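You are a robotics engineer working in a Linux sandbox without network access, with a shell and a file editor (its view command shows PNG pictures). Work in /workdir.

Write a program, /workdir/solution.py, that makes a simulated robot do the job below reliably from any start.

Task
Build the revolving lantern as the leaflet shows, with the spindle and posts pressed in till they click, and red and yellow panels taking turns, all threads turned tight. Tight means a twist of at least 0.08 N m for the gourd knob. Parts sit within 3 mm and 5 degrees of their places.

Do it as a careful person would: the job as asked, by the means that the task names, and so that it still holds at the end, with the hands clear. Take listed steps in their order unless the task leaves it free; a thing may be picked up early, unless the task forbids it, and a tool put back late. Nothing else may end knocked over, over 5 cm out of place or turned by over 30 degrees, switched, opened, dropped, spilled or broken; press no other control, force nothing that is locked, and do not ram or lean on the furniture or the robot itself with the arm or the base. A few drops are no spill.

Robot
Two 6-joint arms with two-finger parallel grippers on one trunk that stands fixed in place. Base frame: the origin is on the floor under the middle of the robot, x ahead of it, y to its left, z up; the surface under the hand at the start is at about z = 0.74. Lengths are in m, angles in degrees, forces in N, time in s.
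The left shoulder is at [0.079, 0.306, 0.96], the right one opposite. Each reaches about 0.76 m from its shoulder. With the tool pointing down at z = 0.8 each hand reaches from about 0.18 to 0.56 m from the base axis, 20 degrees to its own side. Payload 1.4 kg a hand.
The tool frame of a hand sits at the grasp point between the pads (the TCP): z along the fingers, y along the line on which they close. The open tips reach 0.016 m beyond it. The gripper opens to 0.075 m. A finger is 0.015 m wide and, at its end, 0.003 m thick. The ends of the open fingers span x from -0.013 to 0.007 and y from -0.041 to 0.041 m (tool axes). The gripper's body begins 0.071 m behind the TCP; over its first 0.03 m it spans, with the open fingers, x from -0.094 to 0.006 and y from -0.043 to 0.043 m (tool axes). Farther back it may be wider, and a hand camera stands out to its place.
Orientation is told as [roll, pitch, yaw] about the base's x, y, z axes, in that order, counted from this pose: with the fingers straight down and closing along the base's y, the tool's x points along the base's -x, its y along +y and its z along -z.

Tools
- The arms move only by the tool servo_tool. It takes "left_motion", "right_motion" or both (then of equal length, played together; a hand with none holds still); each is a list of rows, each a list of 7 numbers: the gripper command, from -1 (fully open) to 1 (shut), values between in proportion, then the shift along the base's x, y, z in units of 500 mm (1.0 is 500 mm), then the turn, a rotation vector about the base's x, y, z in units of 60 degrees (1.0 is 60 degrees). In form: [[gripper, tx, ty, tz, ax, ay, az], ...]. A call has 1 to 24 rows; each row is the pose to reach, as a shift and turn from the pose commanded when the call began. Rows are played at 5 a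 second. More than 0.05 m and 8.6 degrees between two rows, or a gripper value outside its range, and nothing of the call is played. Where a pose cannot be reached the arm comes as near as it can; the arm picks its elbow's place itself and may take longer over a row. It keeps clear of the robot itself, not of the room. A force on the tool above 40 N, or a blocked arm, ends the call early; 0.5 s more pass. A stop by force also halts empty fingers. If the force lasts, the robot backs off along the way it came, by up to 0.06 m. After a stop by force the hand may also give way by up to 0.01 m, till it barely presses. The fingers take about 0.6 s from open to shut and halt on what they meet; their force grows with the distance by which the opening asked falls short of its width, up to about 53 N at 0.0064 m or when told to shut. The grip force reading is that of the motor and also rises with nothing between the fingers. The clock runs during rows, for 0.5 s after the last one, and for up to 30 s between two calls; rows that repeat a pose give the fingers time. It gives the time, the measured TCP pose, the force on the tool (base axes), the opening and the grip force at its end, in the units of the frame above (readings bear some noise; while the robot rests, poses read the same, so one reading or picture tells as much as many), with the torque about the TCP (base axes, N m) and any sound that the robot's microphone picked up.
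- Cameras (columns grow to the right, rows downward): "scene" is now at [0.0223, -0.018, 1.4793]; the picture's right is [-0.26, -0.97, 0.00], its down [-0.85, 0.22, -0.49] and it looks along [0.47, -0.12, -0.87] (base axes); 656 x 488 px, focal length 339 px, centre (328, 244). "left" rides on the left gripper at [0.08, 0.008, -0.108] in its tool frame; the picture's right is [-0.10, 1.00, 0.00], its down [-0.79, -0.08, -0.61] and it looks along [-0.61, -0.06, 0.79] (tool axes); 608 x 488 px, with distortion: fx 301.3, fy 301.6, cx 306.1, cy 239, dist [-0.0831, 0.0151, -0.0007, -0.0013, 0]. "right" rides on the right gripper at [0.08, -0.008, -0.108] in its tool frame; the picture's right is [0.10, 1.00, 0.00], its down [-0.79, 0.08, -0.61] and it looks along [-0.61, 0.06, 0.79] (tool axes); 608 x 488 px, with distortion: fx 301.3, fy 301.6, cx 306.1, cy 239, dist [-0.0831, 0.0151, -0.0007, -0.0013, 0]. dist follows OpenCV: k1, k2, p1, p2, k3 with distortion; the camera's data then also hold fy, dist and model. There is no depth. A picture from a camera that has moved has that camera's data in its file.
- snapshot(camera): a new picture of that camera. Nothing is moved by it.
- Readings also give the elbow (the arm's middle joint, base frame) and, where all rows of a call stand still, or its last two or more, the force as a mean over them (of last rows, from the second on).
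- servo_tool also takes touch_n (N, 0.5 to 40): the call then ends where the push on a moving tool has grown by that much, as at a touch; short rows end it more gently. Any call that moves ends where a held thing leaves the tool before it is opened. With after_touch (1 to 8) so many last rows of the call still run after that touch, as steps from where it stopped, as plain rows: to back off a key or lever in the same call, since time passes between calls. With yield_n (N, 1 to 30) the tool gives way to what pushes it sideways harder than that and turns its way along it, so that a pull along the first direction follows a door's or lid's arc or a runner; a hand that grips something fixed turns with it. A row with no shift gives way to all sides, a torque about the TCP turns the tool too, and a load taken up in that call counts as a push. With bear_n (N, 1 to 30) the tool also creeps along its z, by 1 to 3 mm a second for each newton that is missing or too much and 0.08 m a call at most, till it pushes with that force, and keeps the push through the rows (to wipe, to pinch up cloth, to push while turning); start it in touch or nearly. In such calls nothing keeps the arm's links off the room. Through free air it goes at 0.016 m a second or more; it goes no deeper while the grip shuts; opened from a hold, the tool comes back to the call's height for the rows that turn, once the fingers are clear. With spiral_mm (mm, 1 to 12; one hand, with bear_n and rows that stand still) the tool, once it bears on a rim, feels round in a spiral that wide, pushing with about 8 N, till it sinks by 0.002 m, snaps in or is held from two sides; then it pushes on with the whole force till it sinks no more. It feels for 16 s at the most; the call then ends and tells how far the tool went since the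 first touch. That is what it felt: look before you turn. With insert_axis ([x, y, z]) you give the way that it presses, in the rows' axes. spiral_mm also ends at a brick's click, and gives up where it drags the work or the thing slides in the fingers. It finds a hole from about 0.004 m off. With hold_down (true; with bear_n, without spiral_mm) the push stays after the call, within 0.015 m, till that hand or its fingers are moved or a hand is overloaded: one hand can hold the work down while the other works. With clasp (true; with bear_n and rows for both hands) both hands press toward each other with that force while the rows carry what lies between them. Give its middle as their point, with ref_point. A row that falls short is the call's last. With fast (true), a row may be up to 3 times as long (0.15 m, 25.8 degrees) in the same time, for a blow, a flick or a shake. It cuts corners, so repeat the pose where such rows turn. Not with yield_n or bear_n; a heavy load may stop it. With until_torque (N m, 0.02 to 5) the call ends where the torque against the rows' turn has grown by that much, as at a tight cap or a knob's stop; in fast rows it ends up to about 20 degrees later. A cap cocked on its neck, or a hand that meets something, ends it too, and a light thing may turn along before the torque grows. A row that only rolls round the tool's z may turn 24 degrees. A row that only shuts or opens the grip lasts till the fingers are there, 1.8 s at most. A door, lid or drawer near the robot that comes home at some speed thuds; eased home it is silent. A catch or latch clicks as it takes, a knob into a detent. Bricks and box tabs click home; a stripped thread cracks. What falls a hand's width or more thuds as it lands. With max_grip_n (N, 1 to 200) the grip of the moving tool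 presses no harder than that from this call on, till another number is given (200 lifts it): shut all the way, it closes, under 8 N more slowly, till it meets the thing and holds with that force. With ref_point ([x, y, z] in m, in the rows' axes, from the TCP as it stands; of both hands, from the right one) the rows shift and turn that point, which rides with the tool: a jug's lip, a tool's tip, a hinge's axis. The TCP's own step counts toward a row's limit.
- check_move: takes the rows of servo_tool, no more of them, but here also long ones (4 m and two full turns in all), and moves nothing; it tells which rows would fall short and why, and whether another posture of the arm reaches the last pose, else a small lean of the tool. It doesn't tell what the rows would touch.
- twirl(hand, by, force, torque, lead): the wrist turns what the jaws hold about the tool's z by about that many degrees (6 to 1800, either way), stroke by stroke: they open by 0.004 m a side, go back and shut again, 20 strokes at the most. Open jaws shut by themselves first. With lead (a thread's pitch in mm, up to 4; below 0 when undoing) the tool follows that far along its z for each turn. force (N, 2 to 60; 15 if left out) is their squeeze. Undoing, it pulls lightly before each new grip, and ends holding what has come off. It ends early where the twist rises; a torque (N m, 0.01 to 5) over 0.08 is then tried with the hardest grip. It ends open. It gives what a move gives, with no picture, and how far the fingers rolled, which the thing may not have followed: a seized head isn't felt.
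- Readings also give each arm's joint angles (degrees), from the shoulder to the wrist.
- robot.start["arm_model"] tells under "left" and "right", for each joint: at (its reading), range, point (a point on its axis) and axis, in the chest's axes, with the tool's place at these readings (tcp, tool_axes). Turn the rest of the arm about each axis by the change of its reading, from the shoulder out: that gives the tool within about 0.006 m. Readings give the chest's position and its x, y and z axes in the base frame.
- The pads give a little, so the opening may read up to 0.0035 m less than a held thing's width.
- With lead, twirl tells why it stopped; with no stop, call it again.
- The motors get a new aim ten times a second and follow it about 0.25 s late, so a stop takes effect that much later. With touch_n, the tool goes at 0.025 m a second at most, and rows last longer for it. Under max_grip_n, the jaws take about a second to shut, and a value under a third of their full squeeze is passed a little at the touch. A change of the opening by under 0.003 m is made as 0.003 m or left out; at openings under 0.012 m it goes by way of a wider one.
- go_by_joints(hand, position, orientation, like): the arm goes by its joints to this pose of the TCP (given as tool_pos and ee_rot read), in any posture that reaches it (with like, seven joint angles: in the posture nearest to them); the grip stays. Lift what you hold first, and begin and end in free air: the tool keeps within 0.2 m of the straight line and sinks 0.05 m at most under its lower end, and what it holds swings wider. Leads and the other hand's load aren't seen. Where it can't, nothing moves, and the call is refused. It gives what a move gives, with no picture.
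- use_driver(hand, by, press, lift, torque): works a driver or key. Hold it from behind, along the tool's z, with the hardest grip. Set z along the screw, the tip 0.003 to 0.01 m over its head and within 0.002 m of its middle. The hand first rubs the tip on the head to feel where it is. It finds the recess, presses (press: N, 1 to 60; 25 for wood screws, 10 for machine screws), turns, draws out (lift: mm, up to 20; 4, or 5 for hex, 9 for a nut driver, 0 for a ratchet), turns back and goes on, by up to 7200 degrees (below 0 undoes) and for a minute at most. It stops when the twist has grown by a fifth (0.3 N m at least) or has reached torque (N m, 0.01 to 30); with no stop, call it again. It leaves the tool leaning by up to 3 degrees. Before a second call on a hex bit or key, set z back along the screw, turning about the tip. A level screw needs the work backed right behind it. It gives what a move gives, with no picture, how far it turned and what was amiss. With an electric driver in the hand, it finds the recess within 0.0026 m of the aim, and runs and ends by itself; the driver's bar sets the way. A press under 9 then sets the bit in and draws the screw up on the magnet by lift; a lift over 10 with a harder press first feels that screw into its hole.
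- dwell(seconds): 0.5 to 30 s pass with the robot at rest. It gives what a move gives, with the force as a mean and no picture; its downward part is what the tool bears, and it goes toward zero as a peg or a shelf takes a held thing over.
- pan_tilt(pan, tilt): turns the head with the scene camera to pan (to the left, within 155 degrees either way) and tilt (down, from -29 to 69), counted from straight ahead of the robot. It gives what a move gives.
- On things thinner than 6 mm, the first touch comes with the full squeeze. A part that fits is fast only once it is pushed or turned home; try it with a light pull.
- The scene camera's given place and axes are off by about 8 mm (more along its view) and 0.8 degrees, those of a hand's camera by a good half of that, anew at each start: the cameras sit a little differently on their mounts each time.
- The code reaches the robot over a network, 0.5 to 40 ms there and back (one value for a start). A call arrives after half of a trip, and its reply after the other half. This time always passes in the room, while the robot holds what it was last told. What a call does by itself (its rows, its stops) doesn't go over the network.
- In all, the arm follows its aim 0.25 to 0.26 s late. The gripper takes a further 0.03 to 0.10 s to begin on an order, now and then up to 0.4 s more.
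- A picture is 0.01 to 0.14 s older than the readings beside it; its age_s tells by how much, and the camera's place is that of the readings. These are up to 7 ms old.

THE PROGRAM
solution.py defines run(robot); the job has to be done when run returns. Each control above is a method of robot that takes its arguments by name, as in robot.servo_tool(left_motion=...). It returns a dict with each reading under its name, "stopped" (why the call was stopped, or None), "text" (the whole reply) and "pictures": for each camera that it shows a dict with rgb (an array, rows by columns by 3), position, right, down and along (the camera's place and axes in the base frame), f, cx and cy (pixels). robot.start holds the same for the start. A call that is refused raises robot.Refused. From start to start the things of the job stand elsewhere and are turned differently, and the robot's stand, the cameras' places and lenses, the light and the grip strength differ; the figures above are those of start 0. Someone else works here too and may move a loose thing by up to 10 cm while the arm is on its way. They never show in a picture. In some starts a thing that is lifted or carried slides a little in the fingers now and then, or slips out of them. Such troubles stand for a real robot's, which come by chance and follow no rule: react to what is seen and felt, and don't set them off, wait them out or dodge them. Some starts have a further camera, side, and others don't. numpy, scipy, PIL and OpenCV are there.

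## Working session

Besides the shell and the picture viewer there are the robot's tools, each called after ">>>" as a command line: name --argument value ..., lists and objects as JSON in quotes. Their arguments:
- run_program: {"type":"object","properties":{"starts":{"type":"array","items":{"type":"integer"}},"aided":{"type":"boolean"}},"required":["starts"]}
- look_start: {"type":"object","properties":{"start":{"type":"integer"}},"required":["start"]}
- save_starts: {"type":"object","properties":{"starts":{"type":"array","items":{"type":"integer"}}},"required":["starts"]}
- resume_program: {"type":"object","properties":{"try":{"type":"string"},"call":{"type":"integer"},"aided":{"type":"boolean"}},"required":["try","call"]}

Start 0 reads:
t: 0.0
left_tool_pos: [0.3027, 0.3903, 0.9616]
left_ee_rot: [0.7, 0.2, 0.1]
left_ft_force: [0.4, 0.2, 0.1]
left_moment: [0.04, 0.01, -0.03]
left_gripper_width: 0.075
left_gripper_force: 0.1
left_joint angles: [-17.1, 6.3, 0.0, 102.1, 71.5, 90.7, -17.0]
left_elbow: [0.107, 0.3141, 1.222]
right_tool_pos: [0.1983, -0.5223, 0.9969]
right_ee_rot: [-0.9, 0.1, 0.1]
right_ft_force: [-0.4, 0.9, -0.2]
right_moment: [0.0, 0.05, 0.0]
right_gripper_width: 0.075
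right_gripper_force: 0.0
right_joint angles: [-50.2, 2.8, 0.0, 97.9, 78.7, 90.7, -50.3]
right_elbow: [0.0809, -0.3251, 1.224]
chest position: [-0.0, -0.0, 0.96]
chest axes: [[1.0, 0.0, 0.0], [0.0, 1.0, 0.0], [0.0, 0.0, 1.0]]
head pan, tilt: [-14.8, 61.0]
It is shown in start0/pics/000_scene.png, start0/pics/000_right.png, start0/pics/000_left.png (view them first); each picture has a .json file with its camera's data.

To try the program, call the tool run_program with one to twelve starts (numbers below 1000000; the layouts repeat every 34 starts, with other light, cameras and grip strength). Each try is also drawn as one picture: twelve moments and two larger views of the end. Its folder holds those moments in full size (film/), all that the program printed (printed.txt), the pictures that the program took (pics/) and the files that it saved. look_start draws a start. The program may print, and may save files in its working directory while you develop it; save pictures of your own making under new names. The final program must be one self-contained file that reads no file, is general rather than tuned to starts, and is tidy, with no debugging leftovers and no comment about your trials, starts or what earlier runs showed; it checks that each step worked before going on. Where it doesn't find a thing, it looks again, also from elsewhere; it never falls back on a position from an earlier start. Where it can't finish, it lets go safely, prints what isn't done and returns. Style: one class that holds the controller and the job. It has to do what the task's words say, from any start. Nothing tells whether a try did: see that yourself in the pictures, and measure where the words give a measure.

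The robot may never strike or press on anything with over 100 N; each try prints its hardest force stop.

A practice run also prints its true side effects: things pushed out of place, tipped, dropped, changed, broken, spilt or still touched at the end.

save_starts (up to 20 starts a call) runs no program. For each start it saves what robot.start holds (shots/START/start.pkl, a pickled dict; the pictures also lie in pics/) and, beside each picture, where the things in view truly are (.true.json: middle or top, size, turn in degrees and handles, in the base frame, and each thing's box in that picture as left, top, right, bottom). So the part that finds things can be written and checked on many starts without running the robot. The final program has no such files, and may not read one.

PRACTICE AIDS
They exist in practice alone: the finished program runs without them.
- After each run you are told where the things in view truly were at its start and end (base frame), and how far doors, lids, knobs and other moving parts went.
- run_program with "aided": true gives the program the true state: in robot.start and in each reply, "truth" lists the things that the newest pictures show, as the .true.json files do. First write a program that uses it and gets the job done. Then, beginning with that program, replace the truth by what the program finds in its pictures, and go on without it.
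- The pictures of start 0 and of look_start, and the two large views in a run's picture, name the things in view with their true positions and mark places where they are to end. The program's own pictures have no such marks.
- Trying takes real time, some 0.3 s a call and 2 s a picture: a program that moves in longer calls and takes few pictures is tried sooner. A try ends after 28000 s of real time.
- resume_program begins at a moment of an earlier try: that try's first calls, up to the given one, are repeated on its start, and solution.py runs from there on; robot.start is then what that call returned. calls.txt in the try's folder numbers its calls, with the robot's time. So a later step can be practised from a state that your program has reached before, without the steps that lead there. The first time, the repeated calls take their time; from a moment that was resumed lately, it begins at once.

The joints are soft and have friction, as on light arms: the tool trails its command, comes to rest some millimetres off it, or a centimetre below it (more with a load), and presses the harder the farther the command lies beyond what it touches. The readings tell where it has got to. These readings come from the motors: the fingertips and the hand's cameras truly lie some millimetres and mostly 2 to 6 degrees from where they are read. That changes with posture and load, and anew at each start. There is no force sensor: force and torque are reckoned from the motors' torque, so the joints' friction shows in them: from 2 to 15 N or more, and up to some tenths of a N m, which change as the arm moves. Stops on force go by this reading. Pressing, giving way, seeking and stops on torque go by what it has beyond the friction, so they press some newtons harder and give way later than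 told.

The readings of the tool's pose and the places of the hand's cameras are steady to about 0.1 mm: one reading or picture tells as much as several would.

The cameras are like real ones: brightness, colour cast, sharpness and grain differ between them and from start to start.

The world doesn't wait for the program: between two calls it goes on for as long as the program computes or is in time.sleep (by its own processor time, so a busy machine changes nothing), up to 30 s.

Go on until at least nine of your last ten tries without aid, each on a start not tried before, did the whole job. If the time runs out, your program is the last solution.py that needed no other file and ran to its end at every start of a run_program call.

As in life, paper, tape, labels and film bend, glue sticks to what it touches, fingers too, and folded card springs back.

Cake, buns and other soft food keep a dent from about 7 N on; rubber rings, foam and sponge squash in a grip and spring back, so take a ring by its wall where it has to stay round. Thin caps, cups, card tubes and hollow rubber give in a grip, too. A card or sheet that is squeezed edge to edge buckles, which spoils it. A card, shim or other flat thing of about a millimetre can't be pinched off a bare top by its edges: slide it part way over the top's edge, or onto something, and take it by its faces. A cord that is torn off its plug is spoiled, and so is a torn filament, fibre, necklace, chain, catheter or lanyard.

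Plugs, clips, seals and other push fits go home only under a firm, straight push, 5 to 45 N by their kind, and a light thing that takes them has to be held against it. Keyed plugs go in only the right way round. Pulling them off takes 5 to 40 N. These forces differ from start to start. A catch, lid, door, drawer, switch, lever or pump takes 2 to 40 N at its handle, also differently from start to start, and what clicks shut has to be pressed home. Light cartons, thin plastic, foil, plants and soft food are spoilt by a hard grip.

```bash
cd /workdir; ls -laR . | head -50; cat start0/pics/*.json; nproc; free -g; python3 -V
```

```text
.:
total 16
drwxr-xr-x  4 agent agent 4096 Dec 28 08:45 .
drwxr-xr-x 22 root  root  4096 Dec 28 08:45 ..
drwxr-xr-x  2 agent agent 4096 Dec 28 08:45 pics
drwxr-xr-x  3 agent agent 4096 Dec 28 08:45 start0

./pics:
total 8
drwxr-xr-x 2 agent agent 4096 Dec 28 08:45 .
drwxr-xr-x 4 agent agent 4096 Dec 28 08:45 ..

./start0:
total 12
drwxr-xr-x 3 agent agent 4096 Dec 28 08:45 .
drwxr-xr-x 4 agent agent 4096 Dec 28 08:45 ..
drwxr-xr-x 2 agent agent 4096 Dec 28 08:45 pics

./start0/pics:
total 1268
drwxr-xr-x 2 agent agent   4096 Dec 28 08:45 .
drwxr-xr-x 3 agent agent   4096 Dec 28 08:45 ..
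-rw-r--r-- 1 agent agent    276 Jan  1  1970 000_left.json
-rw-r--r-- 1 agent agent 383934 Jan  1  1970 000_left.png
-rw-r--r-- 1 agent agent    278 Jan  1  1970 000_right.json
-rw-r--r-- 1 agent agent 417139 Jan  1  1970 000_right.png
-rw-r--r-- 1 agent agent    198 Jan  1  1970 000_scene.json
-rw-r--r-- 1 agent agent 471328 Jan  1  1970 000_scene.png
{"position": [0.2228, 0.3971, 1.07], "right": [0.0958, 0.9953, 0.0123], "down": [0.7887, -0.0835, 0.6091], "along": [0.6073, -0.0486, -0.793], "f": 301.3, "cx": 306.1, "cy": 239.0, "fy": 301.6, "dist": [-0.0831, 0.0151, -0.0007, -0.0013, 0], "model": "radial", "age_s": 0.048}{"position": [0.1179, -0.528, 1.1049], "right": [-0.0995, 0.9949, -0.0151], "down": [0.7881, 0.088, 0.6092], "along": [0.6074, 0.0487, -0.7929], "f": 301.3, "cx": 306.1, "cy": 239.0, "fy": 301.6, "dist": [-0.0831, 0.0151, -0.0007, -0.0013, 0], "model": "radial", "age_s": 0.023}{"position": [0.0223, -0.018, 1.4793], "right": [-0.2555, -0.9668, 0.0], "down": [-0.8452, 0.2233, -0.4856], "along": [0.4694, -0.124, -0.8742], "f": 339.0, "cx": 328.0, "cy": 244.0, "age_s": 0.046}2
               total        used        free      shared  buff/cache   available
Mem:               3           0           3           0           0           3
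Swap:              0           0           0
Python 3.13.15
```

View /workdir/start0/pics/000_scene.png

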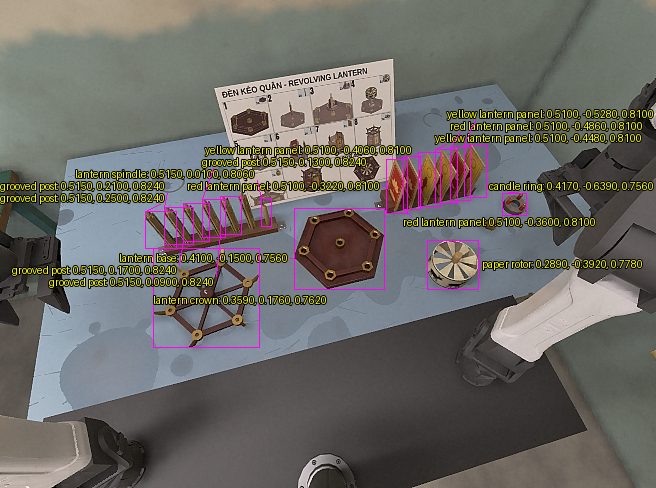

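View /workdir/start0/pics/000_right.png

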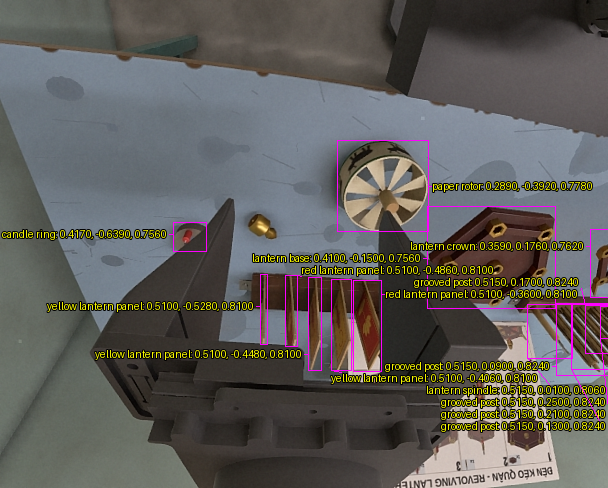

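View /workdir/start0/pics/000_left.png

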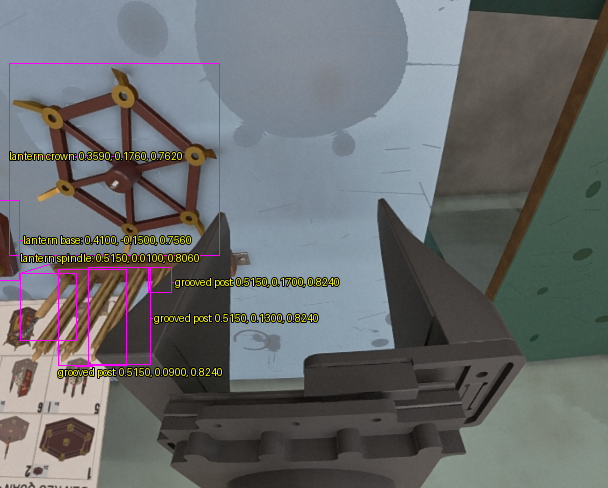

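>>> save_starts --starts '[0,1,2,3,4,5,6,7,8,9,10,11,12,13,14,15,16,17,18,19]'

```text
shots/0: start.pkl, pics/000_scene.true.json, pics/000_right.true.json, pics/000_left.true.json
shots/1: start.pkl, pics/000_scene.true.json, pics/000_right.true.json, pics/000_left.true.json, pics/000_side.true.json
shots/2: start.pkl, pics/000_scene.true.json, pics/000_right.true.json, pics/000_left.true.json
shots/3: start.pkl, pics/000_scene.true.json, pics/000_right.true.json, pics/000_left.true.json, pics/000_side.true.json
shots/4: start.pkl, pics/000_scene.true.json, pics/000_right.true.json, pics/000_left.true.json, pics/000_side.true.json
shots/5: start.pkl, pics/000_scene.true.json, pics/000_right.true.json, pics/000_left.true.json
shots/6: start.pkl, pics/000_scene.true.json, pics/000_right.true.json, pics/000_left.true.json, pics/000_side.true.json
shots/7: start.pkl, pics/000_scene.true.json, pics/000_right.true.json, pics/000_left.true.json
shots/8: start.pkl, pics/000_scene.true.json, pics/000_right.true.json, pics/000_left.true.json, pics/000_side.true.json
shots/9: start.pkl, pics/000_scene.true.json, pics/000_right.true.json, pics/000_left.true.json, pics/000_side.true.json
shots/10: start.pkl, pics/000_scene.true.json, pics/000_right.true.json, pics/000_left.true.json, pics/000_side.true.json
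shots/11: start.pkl, pics/000_scene.true.json, pics/000_right.true.json, pics/000_left.true.json, pics/000_side.true.json
shots/12: start.pkl, pics/000_scene.true.json, pics/000_right.true.json, pics/000_left.true.json, pics/000_side.true.json
shots/13: start.pkl, pics/000_scene.true.json, pics/000_right.true.json, pics/000_left.true.json, pics/000_side.true.json
shots/14: start.pkl, pics/000_scene.true.json, pics/000_right.true.json, pics/000_left.true.json, pics/000_side.true.json
shots/15: start.pkl, pics/000_scene.true.json, pics/000_right.true.json, pics/000_left.true.json, pics/000_side.true.json
shots/16: start.pkl, pics/000_scene.true.json, pics/000_right.true.json, pics/000_left.true.json, pics/000_side.true.json
shots/17: start.pkl, pics/000_scene.true.json, pics/000_right.true.json, pics/000_left.true.json, pics/000_side.true.json
shots/18: start.pkl, pics/000_scene.true.json, pics/000_right.true.json, pics/000_left.true.json, pics/000_side.true.json
shots/19: start.pkl, pics/000_scene.true.json, pics/000_right.true.json, pics/000_left.true.json, pics/000_side.true.json
```

```bash
cd /workdir; ls -R shots/1; cat shots/0/pics/000_scene.true.json; echo; python3 -c "
import pickle
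d=pickle.load(open('shots/1/start.pkl','rb'))
for k,v in d.items():
    if k=='pictures':
        for c,p in v.items(): print(c,{a:(b.shape if a=='rgb' else b) for a,b in p.items()})
    else: print(k,':',v)
"
```

```text
shots/1:
pics
start.pkl

shots/1/pics:
000_left.json
000_left.png
000_left.true.json
000_right.json
000_right.png
000_right.true.json
000_scene.json
000_scene.png
000_scene.true.json
000_side.json
000_side.png
000_side.true.json
{"time_s": 0.0, "things": [{"name": "lantern base", "centre": [0.41, -0.15, 0.756], "size": [0.232, 0.201, 0.033], "yaw": -90.0, "tilt": 0, "foot_top_z": [0.74, 0.773], "box": [294, 208, 384, 289]}, {"name": "candle ring", "centre": [0.417, -0.639, 0.756], "size": [0.056, 0.056, 0.032], "yaw": -79.0, "tilt": 0, "foot_top_z": [0.74, 0.772], "box": [502, 193, 526, 215]}, {"name": "paper rotor", "centre": [0.289, -0.392, 0.778], "size": [0.104, 0.104, 0.077], "yaw": -13.0, "tilt": 0, "foot_top_z": [0.74, 0.817], "box": [427, 240, 478, 289]}, {"name": "red lantern panel", "centre": [0.51, -0.322, 0.81], "size": [0.078, 0.003, 0.124], "yaw": 0.0, "tilt": 2, "foot_top_z": [0.748, 0.872], "box": [386, 159, 407, 213]}, {"name": "yellow lantern panel", "centre": [0.51, -0.406, 0.81], "size": [0.078, 0.003, 0.124], "yaw": 0.0, "tilt": 2, "foot_top_z": [0.748, 0.872], "box": [418, 152, 440, 206]}, {"name": "red lantern panel", "centre": [0.51, -0.36, 0.81], "size": [0.078, 0.003, 0.124], "yaw": 0.0, "tilt": 2, "foot_top_z": [0.748, 0.872], "box": [403, 156, 420, 209]}, {"name": "yellow lantern panel", "centre": [0.51, -0.448, 0.81], "size": [0.078, 0.003, 0.124], "yaw": 0.0, "tilt": 2, "foot_top_z": [0.748, 0.872], "box": [435, 149, 457, 203]}, {"name": "red lantern panel", "centre": [0.51, -0.486, 0.81], "size": [0.078, 0.003, 0.124], "yaw":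 0.0, "tilt": 2, "foot_top_z": [0.748, 0.872], "box": [450, 147, 470, 200]}, {"name": "yellow lantern panel", "centre": [0.51, -0.528, 0.81], "size": [0.078, 0.003, 0.124], "yaw": 0.0, "tilt": 2, "foot_top_z": [0.748, 0.872], "box": [464, 144, 486, 197]}, {"name": "lantern crown", "centre": [0.359, 0.176, 0.762], "size": [0.24, 0.211, 0.044], "yaw": -82.0, "tilt": 0, "foot_top_z": [0.74, 0.784], "box": [153, 248, 259, 347]}, {"name": "lantern spindle", "centre": [0.515, 0.01, 0.806], "size": [0.012, 0.012, 0.125], "yaw": -90.0, "tilt": 0, "foot_top_z": [0.744, 0.869], "box": [261, 198, 271, 226]}, {"name": "grooved post", "centre": [0.515, 0.25, 0.824], "size": [0.018, 0.021, 0.156], "yaw": -90.0, "tilt": 0, "foot_top_z": [0.746, 0.902], "box": [145, 211, 176, 248]}, {"name": "grooved post", "centre": [0.515, 0.21, 0.824], "size": [0.018, 0.021, 0.156], "yaw": -90.0, "tilt": 0, "foot_top_z": [0.746, 0.902], "box": [164, 207, 193, 244]}, {"name": "grooved post", "centre": [0.515, 0.17, 0.824], "size": [0.018, 0.021, 0.156], "yaw": -90.0, "tilt": 0, "foot_top_z": [0.746, 0.902], "box": [183, 203, 209, 241]}, {"name": "grooved post", "centre": [0.515, 0.13, 0.824], "size": [0.018, 0.021, 0.156], "yaw": -90.0, "tilt": 0, "foot_top_z": [0.746, 0.902], "box": [202, 199, 225, 237]}, {"name": "grooved post", "centre": [0.515, 0.09, 0.824], "size": [0.018, 0.021, 0.156], "yaw": -90.0, "tilt": 0, "foot_top_z": [0.746, 0.902], "box": [220, 196, 241, 234]}]}
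stopped : None
text : t: 0.0
left_tool_pos: [0.2814, 0.4305, 0.96]
left_ee_rot: [0.5, 0.2, -0.1]
left_ft_force: [0.1, -0.6, -0.7]
left_moment: [0.01, 0.02, -0.01]
left_gripper_width: 0.075
left_gripper_force: 0.0
left_joint angles: [-25.9, 5.3, 0.0, 103.7, 71.0, 90.5, -26.0]
left_elbow: [0.0999, 0.3189, 1.223]
right_tool_pos: [0.2369, -0.4948, 0.9955]
right_ee_rot: [-0.8, 0.1, -0.3]
right_ft_force: [-0.5, 0.2, 0.6]
right_moment: [0.0, -0.02, 0.03]
right_gripper_width: 0.075
right_gripper_force: 0.2
right_joint angles: [-41.0, 4.6, 0.0, 96.3, 78.6, 90.7, -40.7]
right_elbow: [0.0909, -0.327, 1.2231]
chest position: [0.0002, 0.0, 0.96]
chest axes: [[1.0, -0.0004, 0.0], [0.0004, 1.0, 0.0], [0.0, 0.0, 1.0]]
head pan, tilt: [-11.1, 68.2]
t : 0.0
left_tool_pos : [0.2814, 0.4305, 0.96]
left_ee_rot : [0.5, 0.2, -0.1]
left_ft_force : [0.1, -0.6, -0.7]
left_moment : [0.01, 0.02, -0.01]
left_gripper_width : 0.075
left_gripper_force : 0.0
left_joint angles : [-25.9, 5.3, 0.0, 103.7, 71.0, 90.5, -26.0]
left_elbow : [0.0999, 0.3189, 1.223]
right_tool_pos : [0.2369, -0.4948, 0.9955]
right_ee_rot : [-0.8, 0.1, -0.3]
right_ft_force : [-0.5, 0.2, 0.6]
right_moment : [0.0, -0.02, 0.03]
right_gripper_width : 0.075
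right_gripper_force : 0.2
right_joint angles : [-41.0, 4.6, 0.0, 96.3, 78.6, 90.7, -40.7]
right_elbow : [0.0909, -0.327, 1.2231]
chest position : [0.0002, 0.0, 0.96]
chest axes : [[1.0, -0.0004, 0.0], [0.0004, 1.0, 0.0], [0.0, 0.0, 1.0]]
head pan, tilt : [-11.1, 68.2]
scene {'position': array([ 0.0133, -0.0117,  1.471 ]), 'right': array([-0.1934, -0.9811,  0.    ]), 'down': array([-0.9111,  0.1796, -0.371 ]), 'along': array([ 0.364 , -0.0718, -0.9286]), 'f': 251.2, 'cx': 328.0, 'cy': 244.0, 'age_s': 0.055, 'rgb': (488, 656, 3)}
right {'position': array([ 0.157 , -0.5001,  1.1035]), 'right': array([-0.0931,  0.9956, -0.0127]), 'down': array([0.7896, 0.0816, 0.6083]), 'along': array([ 0.6066,  0.0467, -0.7936]), 'f': 301.3, 'cx': 306.1, 'cy': 239.0, 'fy': 301.6, 'dist': array([-0.0831,  0.0151, -0.0007, -0.0013,  0.    ]), 'model': 'radial', 'age_s': 0.05, 'rgb': (488, 608, 3)}
left {'position': array([0.2019, 0.4381, 1.0686]), 'right': array([0.0976, 0.9952, 0.0098]), 'down': array([ 0.7894, -0.0834,  0.6081]), 'along': array([ 0.606 , -0.0516, -0.7938]), 'f': 301.3, 'cx': 306.1, 'cy': 239.0, 'fy': 301.6, 'dist': array([-0.0831,  0.0151, -0.0007, -0.0013,  0.    ]), 'model': 'radial', 'age_s': 0.053, 'rgb': (488, 608, 3)}
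side {'position': array([0.5676, 3.3392, 1.8047]), 'right': array([-0.9977,  0.0677,  0.    ]), 'down': array([ 0.0175,  0.2575, -0.9661]), 'along': array([-0.0654, -0.9639, -0.2581]), 'f': 855.1, 'cx': 390.8, 'cy': 315.2, 'fy': 855.1, 'dist': array([ 0.0788, -0.0146,  0.0006, -0.0001,  0.    ]), 'model': 'radial', 'age_s': 0.058, 'rgb': (640, 800, 3)}
arm_model : {'left': {'at': [-25.92, 5.26, 0.0, 103.66, 71.02, 90.52, -25.99], 'range': [[-148.0, 173.0], [-88.0, 118.0], [0.0, 0.0], [2.0, 175.0], [-88.0, 88.0], [2.0, 178.0], [-118.0, 118.0]], 'point': [[0.06, 0.3, -0.0409], [0.078, 0.3087, 0.0], [0.078, 0.3087, 0.0], [0.0998, 0.3193, 0.2629], [0.3257, 0.4291, 0.2402], [0.3613, 0.4464, 0.1662], [0.3257, 0.4295, 0.1309]], 'axis': [[0.0, 0.0, -1.0], [-0.4371, 0.8994, 0.0], [0.0, 0.0, 0.0], [-0.4371, 0.8994, 0.0], [-0.4371, 0.8994, 0.0], [0.8994, 0.4371, 0.0011], [0.003, -0.0086, 1.0]], 'slides': [False, False, False, False, False, False, False], 'tcp': [0.2813, 0.4307, 0.0], 'tool_axes': [[-1.0, 0.0013, 0.003], [0.0013, 1.0, 0.0086], [-0.003, 0.0086, -1.0]]}, 'right': {'at': [-41.01, 4.58, 0.0, 96.34, 78.64, 90.72, -40.7], 'range': [[-148.0, 173.0], [-88.0, 118.0], [0.0, 0.0], [2.0, 175.0], [-88.0, 88.0], [2.0, 178.0], [-118.0, 118.0]], 'point': [[0.06, -0.3, -0.0409], [0.0751, -0.3131, 0.0], [0.0751, -0.3131, 0.0], [0.091, -0.3269, 0.2632], [0.2811, -0.4923, 0.2757], [0.3113, -0.5186, 0.202], [0.2814, -0.4932, 0.1664]], 'axis': [[0.0, 0.0, 1.0], [0.6563, 0.7545, 0.0], [0.0, 0.0, 0.0], [0.6563, 0.7545, 0.0], [0.6563, 0.7545, 0.0], [-0.7545, 0.6562, -0.0076], [-0.0025, -0.0145, -0.9999]], 'slides': [False, False, False, False, False, False, False], 'tcp': [0.2371, -0.4948, 0.0355], 'tool_axes': [[-1.0, 0.0056, 0.0024], [0.0056, 0.9999, -0.0145], [-0.0025, -0.0145, -0.9999]]}}
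```

>>> save_starts --starts '[20,21,22,23,24,25,26,27,28,29,30,31,32,33]'

```text
shots/20: start.pkl, pics/000_scene.true.json, pics/000_right.true.json, pics/000_left.true.json, pics/000_side.true.json
shots/21: start.pkl, pics/000_scene.true.json, pics/000_right.true.json, pics/000_left.true.json, pics/000_side.true.json
shots/22: start.pkl, pics/000_scene.true.json, pics/000_right.true.json, pics/000_left.true.json, pics/000_side.true.json
shots/23: start.pkl, pics/000_scene.true.json, pics/000_right.true.json, pics/000_left.true.json
shots/24: start.pkl, pics/000_scene.true.json, pics/000_right.true.json, pics/000_left.true.json, pics/000_side.true.json
shots/25: start.pkl, pics/000_scene.true.json, pics/000_right.true.json, pics/000_left.true.json, pics/000_side.true.json
shots/26: start.pkl, pics/000_scene.true.json, pics/000_right.true.json, pics/000_left.true.json, pics/000_side.true.json
shots/27: start.pkl, pics/000_scene.true.json, pics/000_right.true.json, pics/000_left.true.json, pics/000_side.true.json
shots/28: start.pkl, pics/000_scene.true.json, pics/000_right.true.json, pics/000_left.true.json
shots/29: start.pkl, pics/000_scene.true.json, pics/000_right.true.json, pics/000_left.true.json
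shots/30: start.pkl, pics/000_scene.true.json, pics/000_right.true.json, pics/000_left.true.json
shots/31: start.pkl, pics/000_scene.true.json, pics/000_right.true.json, pics/000_left.true.json, pics/000_side.true.json
shots/32: start.pkl, pics/000_scene.true.json, pics/000_right.true.json, pics/000_left.true.json
shots/33: start.pkl, pics/000_scene.true.json, pics/000_right.true.json, pics/000_left.true.json
```

```bash
cd /workdir; python3 -c "
import json,glob,pickle
for s in range(34):
    th={}
    allt=[]
    for f in glob.glob(f'shots/{s}/pics/*.true.json'):
        for t in json.load(open(f))['things']:
            k=(t['name'],tuple(t['centre']))
            if k not in th: th[k]=t
    d=pickle.load(open(f'shots/{s}/start.pkl','rb'))
    print('==',s,'f',d['pictures']['scene']['f'],d['pictures']['scene']['rgb'].shape, d['head pan, tilt'], d['chest position'], d['left_tool_pos'],d['right_tool_pos'])
    out=[]
    for k in sorted(th):
        t=th[k]
        out.append('%s %s y%.0f'%(t['name'].replace('lantern ','').replace('grooved ',''),t['centre'],t['yaw']))
    print('; '.join(out))
" | cut -c1-900 | head -40
```

```text
== 0 f 339.0 (488, 656, 3) [-14.8, 61.0] [-0.0, -0.0, 0.96] [0.3027, 0.3903, 0.9616] [0.1983, -0.5223, 0.9969]
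candle ring [0.417, -0.639, 0.756] y-79; post [0.515, 0.09, 0.824] y-90; post [0.515, 0.13, 0.824] y-90; post [0.515, 0.17, 0.824] y-90; post [0.515, 0.21, 0.824] y-90; post [0.515, 0.25, 0.824] y-90; base [0.41, -0.15, 0.756] y-90; crown [0.359, 0.176, 0.762] y-82; spindle [0.515, 0.01, 0.806] y-90; paper rotor [0.289, -0.392, 0.778] y-13; red panel [0.51, -0.486, 0.81] y0; red panel [0.51, -0.36, 0.81] y0; red panel [0.51, -0.322, 0.81] y0; yellow panel [0.51, -0.528, 0.81] y0; yellow panel [0.51, -0.448, 0.81] y0; yellow panel [0.51, -0.406, 0.81] y0
== 1 f 251.2 (488, 656, 3) [-11.1, 68.2] [0.0002, 0.0, 0.96] [0.2814, 0.4305, 0.96] [0.2369, -0.4948, 0.9955]
candle ring [0.401, -0.517, 0.756] y-86; post [0.465, 0.19, 0.824] y-90; post [0.465, 0.23, 0.824] y-90; post [0.465, 0.27, 0.824] y-90; post [0.465, 0.31, 0.824] y-90; post [0.465, 0.35, 0.824] y-90; base [0.36, -0.05, 0.756] y-90; crown [0.291, 0.271, 0.762] y-100; spindle [0.465, 0.11, 0.806] y-90; paper rotor [0.321, -0.38, 0.778] y-80; red panel [0.46, -0.386, 0.81] y0; red panel [0.46, -0.26, 0.81] y0; red panel [0.46, -0.222, 0.81] y0; yellow panel [0.46, -0.428, 0.81] y0; yellow panel [0.46, -0.348, 0.81] y0; yellow panel [0.46, -0.306, 0.81] y0
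== 2 f 272.6 (488, 656, 3) [-6.4, 58.0] [-0.0, 0.0002, 0.96] [0.2838, 0.434, 0.962] [0.3258, -0.2221, 0.9633]
candle ring [0.241, -0.396, 0.756] y41; post [0.465, 0.19, 0.824] y-90; post [0.465, 0.23, 0.824] y-90; post [0.465, 0.27, 0.824] y-90; post [0.465, 0.31, 0.824] y-90; post [0.465, 0.35, 0.824] y-90; base [0.36, -0.05, 0.756] y-90; crown [0.273, 0.228, 0.762] y-97; spindle [0.465, 0.11, 0.806] y-90; paper rotor [0.227, -0.249, 0.778] y-80; red panel [0.46, -0.386, 0.81] y0; red panel [0.46, -0.26, 0.81] y0; red panel [0.46, -0.222, 0.81] y0; yellow panel [0.46, -0.428, 0.81] y0; yellow panel [0.46, -0.348, 0.81] y0; yellow panel [0.46, -0.306, 0.81] y0
== 3 f 268.1 (488, 656, 3) [-9.3, 65.3] [-0.0002, -0.0001, 0.9599] [0.2872, 0.4307, 0.962] [0.2323, -0.4925, 1.0]
candle ring [0.4, -0.49, 0.756] y-37; post [0.465, 0.19, 0.824] y-90; post [0.465, 0.23, 0.824] y-90; post [0.465, 0.27, 0.824] y-90; post [0.465, 0.31, 0.824] y-90; post [0.465, 0.35, 0.824] y-90; base [0.305, -0.063, 0.756] y-73; crown [0.251, 0.258, 0.762] y-90; spindle [0.465, 0.11, 0.806] y-90; paper rotor [0.338, -0.287, 0.778] y-79; red panel [0.46, -0.386, 0.81] y0; red panel [0.46, -0.26, 0.81] y0; red panel [0.46, -0.222, 0.81] y0; yellow panel [0.46, -0.428, 0.81] y0; yellow panel [0.46, -0.348, 0.81] y0; yellow panel [0.46, -0.306, 0.81] y0
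== 4 f 333.2 (488, 656, 3) [-6.0, 64.5] [-0.0001, 0.0, 0.96] [0.2972, 0.4069, 0.9634] [0.2141, -0.5142, 0.9641]
candle ring [0.411, -0.57, 0.756] y-163; post [0.465, 0.14, 0.824] y-90; post [0.465, 0.18, 0.824] y-90; post [0.465, 0.22, 0.824] y-90; post [0.465, 0.26, 0.824] y-90; post [0.465, 0.3, 0.824] y-90; base [0.428, -0.115, 0.756] y-172; crown [0.291, 0.229, 0.762] y-92; spindle [0.465, 0.06, 0.806] y-90; paper rotor [0.331, -0.438, 0.778] y-105; red panel [0.46, -0.436, 0.81] y0; red panel [0.46, -0.31, 0.81] y0; red panel [0.46, -0.272, 0.81] y0; yellow panel [0.46, -0.478, 0.81] y0; yellow panel [0.46, -0.398, 0.81] y0; yellow panel [0.46, -0.356, 0.81] y0
== 5 f 300.4 (488, 656, 3) [-10.2, 66.9] [0.0002, -0.0, 0.9599] [0.2832, 0.4326, 1.0015] [0.2357, -0.4908, 0.996]
candle ring [0.35, -0.508, 0.756] y12; post [0.465, 0.19, 0.824] y-90; post [0.465, 0.23, 0.824] y-90; post [0.465, 0.27, 0.824] y-90; post [0.465, 0.31, 0.824] y-90; post [0.465, 0.35, 0.824] y-90; base [0.36, -0.05, 0.756] y-90; crown [0.275, 0.251, 0.762] y-101; spindle [0.465, 0.11, 0.806] y-90; paper rotor [0.349, -0.254, 0.778] y176; red panel [0.46, -0.386, 0.81] y0; red panel [0.46, -0.26, 0.81] y0; red panel [0.46, -0.222, 0.81] y0; yellow panel [0.46, -0.428, 0.81] y0; yellow panel [0.46, -0.348, 0.81] y0; yellow panel [0.46, -0.306, 0.81] y0
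== 6 f 302.8 (488, 656, 3) [-12.9, 63.1] [-0.0001, -0.0001, 0.9601] [0.2939, 0.41, 0.9617] [0.3281, -0.2978, 0.9644]
candle ring [0.33, -0.444, 0.756] y7; post [0.465, 0.14, 0.824] y-90; post [0.465, 0.18, 0.824] y-90; post [0.465, 0.22, 0.824] y-90; post [0.465, 0.26, 0.824] y-90; post [0.465, 0.3, 0.824] y-90; base [0.39, -0.083, 0.756] y169; crown [0.284, 0.184, 0.762] y-90; spindle [0.465, 0.06, 0.806] y-90; paper rotor [0.328, -0.294, 0.778] y-66; red panel [0.46, -0.436, 0.81] y0; red panel [0.46, -0.31, 0.81] y0; red panel [0.46, -0.272, 0.81] y0; yellow panel [0.46, -0.478, 0.81] y0; yellow panel [0.46, -0.398, 0.81] y0; yellow panel [0.46, -0.356, 0.81] y0
== 7 f 300.9 (488, 656, 3) [-8.3, 66.1] [-0.0001, -0.0001, 0.96] [0.2824, 0.4328, 0.9595] [0.3339, -0.2515, 1.028]
candle ring [0.406, -0.528, 0.756] y-129; post [0.465, 0.19, 0.824] y-90; post [0.465, 0.23, 0.824] y-90; post [0.465, 0.27, 0.824] y-90; post [0.465, 0.31, 0.824] y-90; post [0.465, 0.35, 0.824] y-90; base [0.36, -0.05, 0.756] y-90; crown [0.26, 0.246, 0.762] y-93; spindle [0.465, 0.11, 0.806] y-90; paper rotor [0.247, -0.25, 0.778] y-92; red panel [0.46, -0.386, 0.81] y0; red panel [0.46, -0.26, 0.81] y0; red panel [0.46, -0.222, 0.81] y0; yellow panel [0.46, -0.428, 0.81] y0; yellow panel [0.46, -0.348, 0.81] y0; yellow panel [0.46, -0.306, 0.81] y0
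== 8 f 261.6 (488, 656, 3) [-5.5, 59.3] [0.0001, 0.0, 0.9599] [0.2819, 0.4315, 0.9616] [0.2351, -0.4892, 0.9631]
candle ring [0.259, -0.486, 0.756] y-79; post [0.465, 0.19, 0.824] y-90; post [0.465, 0.23, 0.824] y-90; post [0.465, 0.27, 0.824] y-90; post [0.465, 0.31, 0.824] y-90; post [0.465, 0.35, 0.824] y-90; base [0.36, -0.05, 0.756] y-90; crown [0.263, 0.235, 0.762] y-87; spindle [0.465, 0.11, 0.806] y-90; paper rotor [0.322, -0.267, 0.778] y71; red panel [0.46, -0.386, 0.81] y0; red panel [0.46, -0.26, 0.81] y0; red panel [0.46, -0.222, 0.81] y0; yellow panel [0.46, -0.428, 0.81] y0; yellow panel [0.46, -0.348, 0.81] y0; yellow panel [0.46, -0.306, 0.81] y0
== 9 f 327.3 (488, 656, 3) [-1.1, 60.1] [0.0, 0.0, 0.9601] [0.2926, 0.4143, 0.9621] [0.2205, -0.5058, 0.9995]
candle ring [0.325, -0.423, 0.756] y-76; post [0.515, 0.14, 0.824] y-90; post [0.515, 0.18, 0.824] y-90; post [0.515, 0.22, 0.824] y-90; post [0.515, 0.26, 0.824] y-90; post [0.515, 0.3, 0.824] y-90; base [0.427, -0.094, 0.756] y-2; crown [0.334, 0.18, 0.762] y-105; spindle [0.515, 0.06, 0.806] y-90; paper rotor [0.254, -0.273, 0.778] y-88; red panel [0.51, -0.436, 0.81] y0; red panel [0.51, -0.31, 0.81] y0; red panel [0.51, -0.272, 0.81] y0; yellow panel [0.51, -0.478, 0.81] y0; yellow panel [0.51, -0.398, 0.81] y0; yellow panel [0.51, -0.356, 0.81] y0
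== 10 f 306.7 (488, 656, 3) [2.9, 68.5] [0.0, 0.0, 0.9598] [0.2663, 0.4574, 0.9675] [0.2581, -0.4702, 0.9968]
candle ring [0.29, -0.442, 0.756] y8; post [0.515, 0.24, 0.824] y-90; post [0.515, 0.28, 0.824] y-90; post [0.515, 0.32, 0.824] y-90; post [0.515, 0.36, 0.824] y-90; post [0.515, 0.4, 0.824] y-90; base [0.454, -0.004, 0.756] y-164; crown [0.35, 0.276, 0.762] y-100; spindle [0.515, 0.16, 0.806] y-90; paper rotor [0.342, -0.32, 0.778] y-34; red panel [0.51, -0.336, 0.81] y0; red panel [0.51, -0.21, 0.81] y0; red panel [0.51, -0.172, 0.81] y0; yellow panel [0.51, -0.378, 0.81] y0; yellow panel [0.51, -0.298, 0.81] y0; yellow panel [0.51, -0.256, 0.81] y0
== 11 f 244.7 (488, 656, 3) [6.0, 66.1] [0.0, -0.0001, 0.96] [0.283, 0.4315, 1.005] [0.2384, -0.4938, 1.0214]
candle ring [0.465, -0.54, 0.756] y-9; post [0.465, 0.19, 0.824] y-90; post [0.465, 0.23, 0.824] y-90; post [0.465, 0.27, 0.824] y-90; post [0.465, 0.31, 0.824] y-90; post [0.465, 0.35, 0.824] y-90; base [0.36, -0.05, 0.756] y-90; crown [0.281, 0.252, 0.762] y-99; spindle [0.465, 0.11, 0.806] y-90; paper rotor [0.28, -0.252, 0.778] y105; red panel [0.46, -0.386, 0.81] y0; red panel [0.46, -0.26, 0.81] y0; red panel [0.46, -0.222, 0.81] y0; yellow panel [0.46, -0.428, 0.81] y0; yellow panel [0.46, -0.348, 0.81] y0; yellow panel [0.46, -0.306, 0.81] y0
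== 12 f 279.9 (488, 656, 3) [-21.0, 62.8] [0.0, 0.0001, 0.9599] [0.3054, 0.3815, 0.9833] [0.1904, -0.5258, 0.965]
candle ring [0.303, -0.631, 0.756] y132; post [0.465, 0.09, 0.824] y-90; post [0.465, 0.13, 0.824] y-90; post [0.465, 0.17, 0.824] y-90; post [0.465, 0.21, 0.824] y-90; post [0.465, 0.25, 0.824] y-90; base [0.397, -0.165, 0.756] y-178; crown [0.264, 0.135, 0.762] y-87; spindle [0.465, 0.01, 0.806] y-90; paper rotor [0.45, -0.668, 0.778] y-64; red panel [0.46, -0.486, 0.81] y0; red panel [0.46, -0.36, 0.81] y0; red panel [0.46, -0.322, 0.81] y0; yellow panel [0.46, -0.528, 0.81] y0; yellow panel [0.46, -0.448, 0.81] y0; yellow panel [0.46, -0.406, 0.81] y0
== 13 f 245.4 (488, 656, 3) [3.6, 68.2] [-0.0001, 0.0001, 0.96] [0.2844, 0.4338, 0.962] [0.286, -0.1728, 0.9906]
candle ring [0.389, -0.503, 0.756] y113; post [0.465, 0.19, 0.824] y-90; post [0.465, 0.23, 0.824] y-90; post [0.465, 0.27, 0.824] y-90; post [0.465, 0.31, 0.824] y-90; post [0.465, 0.35, 0.824] y-90; base [0.36, -0.05, 0.756] y-90; crown [0.256, 0.227, 0.762] y-89; spindle [0.465, 0.11, 0.806] y-90; paper rotor [0.3, -0.239, 0.778] y-94; red panel [0.46, -0.386, 0.81] y0; red panel [0.46, -0.26, 0.81] y0; red panel [0.46, -0.222, 0.81] y0; yellow panel [0.46, -0.428, 0.81] y0; yellow panel [0.46, -0.348, 0.81] y0; yellow panel [0.46, -0.306, 0.81] y0
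== 14 f 245.4 (488, 656, 3) [7.7, 55.0] [0.0001, 0.0, 0.9602] [0.2806, 0.4351, 1.0061] [0.2397, -0.4904, 0.9627]
candle ring [0.587, -0.149, 0.756] y-170; post [0.515, 0.19, 0.824] y-90; post [0.515, 0.23, 0.824] y-90; post [0.515, 0.27, 0.824] y-90; post [0.515, 0.31, 0.824] y-90; post [0.515, 0.35, 0.824] y-90; base [0.41, -0.05, 0.756] y-90; crown [0.307, 0.21, 0.762] y-90; spindle [0.515, 0.11, 0.806] y-90; paper rotor [0.309, -0.257, 0.778] y-83; red panel [0.51, -0.386, 0.81] y0; red panel [0.51, -0.26, 0.81] y0; red panel [0.51, -0.222, 0.81] y0; yellow panel [0.51, -0.428, 0.81] y0; yellow panel [0.51, -0.348, 0.81] y0; yellow panel [0.51, -0.306, 0.81] y0
== 15 f 307.7 (488, 656, 3) [-10.2, 67.5] [-0.0001, 0.0, 0.96] [0.2972, 0.4055, 0.9625] [0.2135, -0.5128, 0.9982]
candle ring [0.402, -0.579, 0.756] y-138; post [0.465, 0.14, 0.824] y-90; post [0.465, 0.18, 0.824] y-90; post [0.465, 0.22, 0.824] y-90; post [0.465, 0.26, 0.824] y-90; post [0.465, 0.3, 0.824] y-90; base [0.37, -0.11, 0.756] y2; crown [0.293, 0.188, 0.762] y-88; spindle [0.465, 0.06, 0.806] y-90; paper rotor [0.268, -0.331, 0.778] y-5; red panel [0.46, -0.436, 0.81] y0; red panel [0.46, -0.31, 0.81] y0; red panel [0.46, -0.272, 0.81] y0; yellow panel [0.46, -0.478, 0.81] y0; yellow panel [0.46, -0.398, 0.81] y0; yellow panel [0.46, -0.356, 0.81] y0
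== 16 f 260.9 (488, 656, 3) [-14.2, 60.9] [0.0001, -0.0001, 0.9599] [0.2795, 0.435, 0.9627] [0.3237, -0.2286, 0.9647]
candle ring [0.262, -0.489, 0.756] y-158; post [0.515, 0.19, 0.824] y-90; post [0.515, 0.23, 0.824] y-90; post [0.515, 0.27, 0.824] y-90; post [0.515, 0.31, 0.824] y-90; post [0.515, 0.35, 0.824] y-90; base [0.412, -0.039, 0.756] y-90; crown [0.33, 0.267, 0.762] y-91; spindle [0.515, 0.11, 0.806] y-90; paper rotor [0.313, -0.309, 0.778] y-69; red panel [0.51, -0.386, 0.81] y0; red panel [0.51, -0.26, 0.81] y0; red panel [0.51, -0.222, 0.81] y0; yellow panel [0.51, -0.428, 0.81] y0; yellow panel [0.51, -0.348, 0.81] y0; yellow panel [0.51, -0.306, 0.81] y0
== 17 f 271.4 (488, 656, 3) [-2.8, 61.5] [-0.0001, -0.0001, 0.96] [0.2812, 0.4346, 1.0126] [0.2973, -0.1503, 1.0208]
candle ring [0.595, -0.09, 0.756] y-153; post [0.515, 0.19, 0.824] y-90; post [0.515, 0.23, 0.824] y-90; post [0.515, 0.27, 0.824] y-90; post [0.515, 0.31, 0.824] y-90; post [0.515, 0.35, 0.824] y-90; base [0.41, -0.05, 0.756] y-90; crown [0.334, 0.245, 0.762] y-77; spindle [0.515, 0.11, 0.806] y-90; paper rotor [0.324, -0.237, 0.778] y90; red panel [0.51, -0.386, 0.81] y0; red panel [0.51, -0.26, 0.81] y0; red panel [0.51, -0.222, 0.81] y0; yellow panel [0.51, -0.428, 0.81] y0; yellow panel [0.51, -0.348, 0.81] y0; yellow panel [0.51, -0.306, 0.81] y0
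== 18 f 249.5 (488, 656, 3) [0.9, 50.4] [-0.0001, 0.0001, 0.96] [0.2642, 0.4611, 0.9641] [0.2604, -0.4665, 1.0147]
candle ring [0.355, -0.517, 0.756] y122; post [0.515, 0.24, 0.824] y-90; post [0.515, 0.28, 0.824] y-90; post [0.515, 0.32, 0.824] y-90; post [0.515, 0.36, 0.824] y-90; post [0.515, 0.4, 0.824] y-90; base [0.366, 0.02, 0.756] y94; crown [0.373, 0.317, 0.762] y-91; spindle [0.515, 0.16, 0.806] y-90; paper rotor [0.328, -0.226, 0.778] y-168; red panel [0.51, -0.336, 0.81] y0; red panel [0.51, -0.21, 0.81] y0; red panel [0.51, -0.172, 0.81] y0; yellow panel [0.51, -0.378, 0.81] y0; yellow panel [0.51, -0.298, 0.81] y0; yellow panel [0.51, -0.256, 0.81] y0
== 19 f 264.6 (488, 656, 3) [-11.6, 63.7] [0.0001, -0.0002, 0.96] [0.3058, 0.3814, 0.9864] [0.3031, -0.2532, 1.0192]
candle ring [0.332, -0.482, 0.756] y-103; post [0.465, 0.09, 0.824] y-90; post [0.465, 0.13, 0.824] y-90; post [0.465, 0.17, 0.824] y-90; post [0.465, 0.21, 0.824] y-90; post [0.465, 0.25, 0.824] y-90; base [0.36, -0.15, 0.756] y-90; crown [0.32, 0.146, 0.762] y-87; spindle [0.465, 0.01, 0.806] y-90; paper rotor [0.244, -0.34, 0.778] y-91; red panel [0.46, -0.486, 0.81] y0; red panel [0.46, -0.36, 0.81] y0; red panel [0.46, -0.322, 0.81] y0; yellow panel [0.46, -0.528, 0.81] y0; yellow panel [0.46, -0.448, 0.81] y0; yellow panel [0.46, -0.406, 0.81] y0
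```

```bash
cd /workdir; cat > mont.py <<'E'
import sys
from PIL import Image
def mont(files,out,cols=3,scale=1.0):
    ims=[Image.open(f).convert('RGB') for f in files]
    w=int(max(i.width for i in ims)*scale);h=int(max(i.height for i in ims)*scale)
    rows=(len(ims)+cols-1)//cols
    M=Image.new('RGB',(w*cols,h*rows))
    for k,i in enumerate(ims):
        M.paste(i.resize((int(i.width*scale),int(i.height*scale)),Image.LANCZOS),(k%cols*w,k//cols*h))
    M.save(out)
if __name__=='__main__':
    mont(sys.argv[4:],sys.argv[1],int(sys.argv[2]),float(sys.argv[3]))
E
mkdir -p v; python3 mont.py v/m.png 3 1 shots/{1,2,3,4,5,6,7,8,9}/pics/000_scene.png
```

```text
(no output)
```

View /workdir/v/m.png

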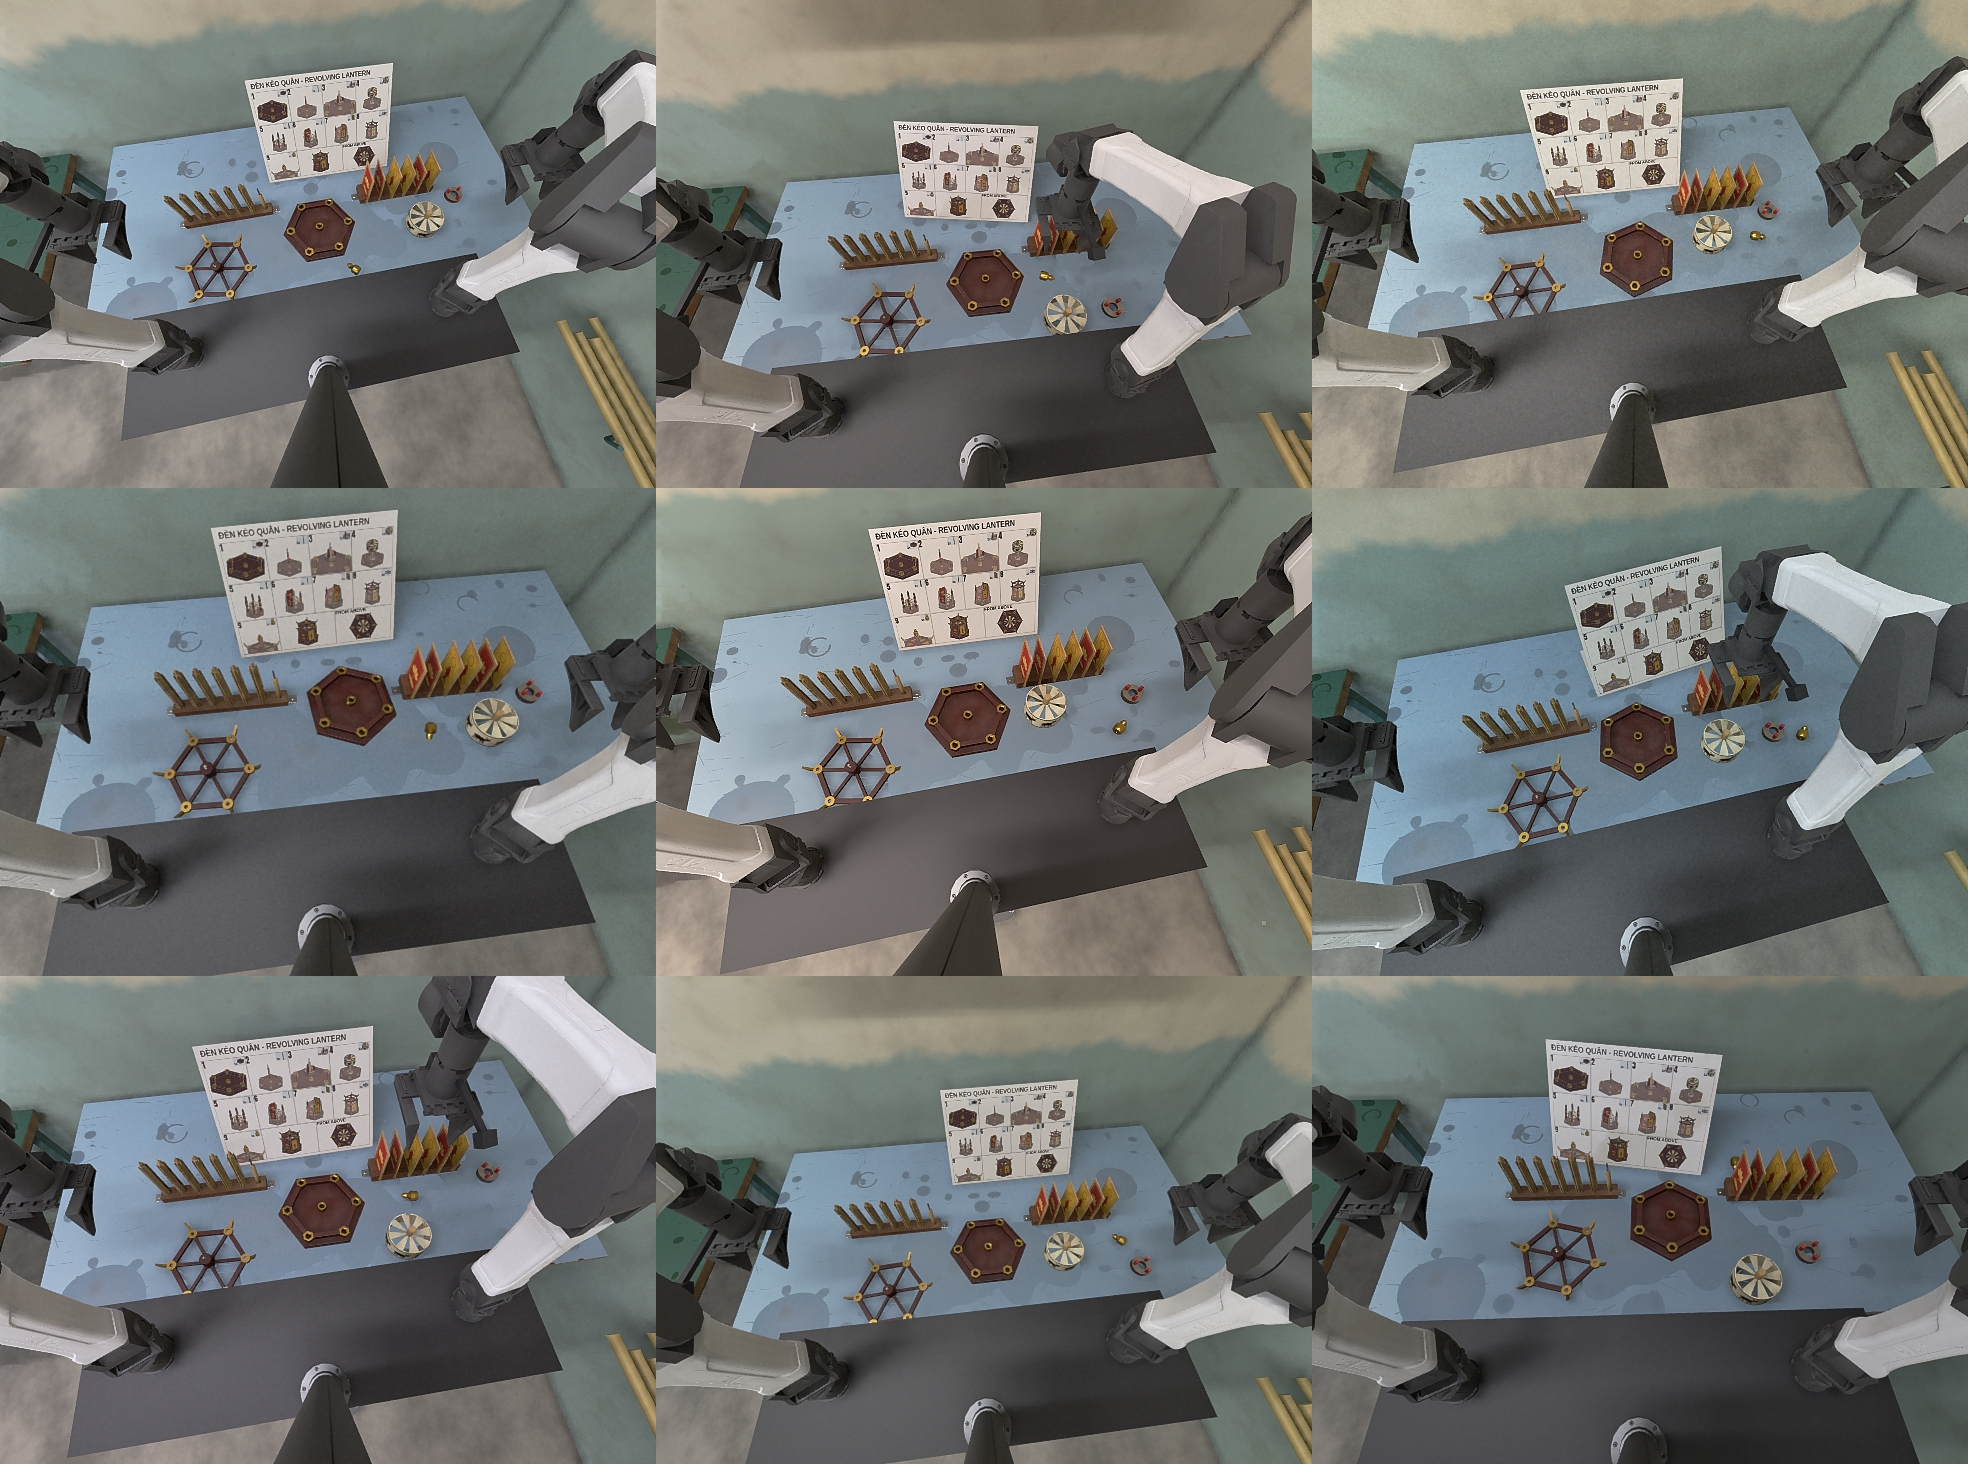

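```bash
cd /workdir; cat > solution.py <<'E'
import numpy as np, pickle, time
from scipy.spatial.transform import Rotation as Rot
from PIL import Image
R0=np.diag([-1.,1,-1])
def rot(r,h): return Rot.from_euler('xyz',r[h+'_ee_rot'],degrees=True).as_matrix()@R0
def run(robot):
    r=robot.start
    print([a for a in dir(robot) if not a.startswith('_')])
    cmd={h:[np.array(r[h+'_tool_pos']),rot(r,h)] for h in('left','right')}
    def go(h,p,R,g=-1,**k):
        p0,Ra=cmd[h]
        d=np.array(p)-p0; rv=Rot.from_matrix(R@Ra.T).as_rotvec()
        n=int(max(1,np.ceil(np.linalg.norm(d)/0.04),np.ceil(np.degrees(np.linalg.norm(rv))/7)))
        rows=[[g,*(d*i/n/0.5),*(np.degrees(rv)*i/n/60)] for i in range(1,n+1)]
        t=time.time()
        r=robot.servo_tool(**{h+'_motion':rows},**k)
        cmd[h]=[np.array(p),R]
        print(time.time()-t,r['text'],list(r['pictures']),r['stopped'], [k for k in r])
        return r
    def E(*a): return Rot.from_euler('xyz',a,degrees=True).as_matrix()@R0
    for z,y in((1.02,-0.1),(1.0,-0.2),(0.95,-0.2),(0.95,-0.05)):
        r=go('right',[0.55,y,z],E(0,-25,0))
        t=time.time();s=robot.snapshot(camera='right');print('snap',time.time()-t,[k for k in s])
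    print(r.get('truth'))
E
```

```text
(no output)
```

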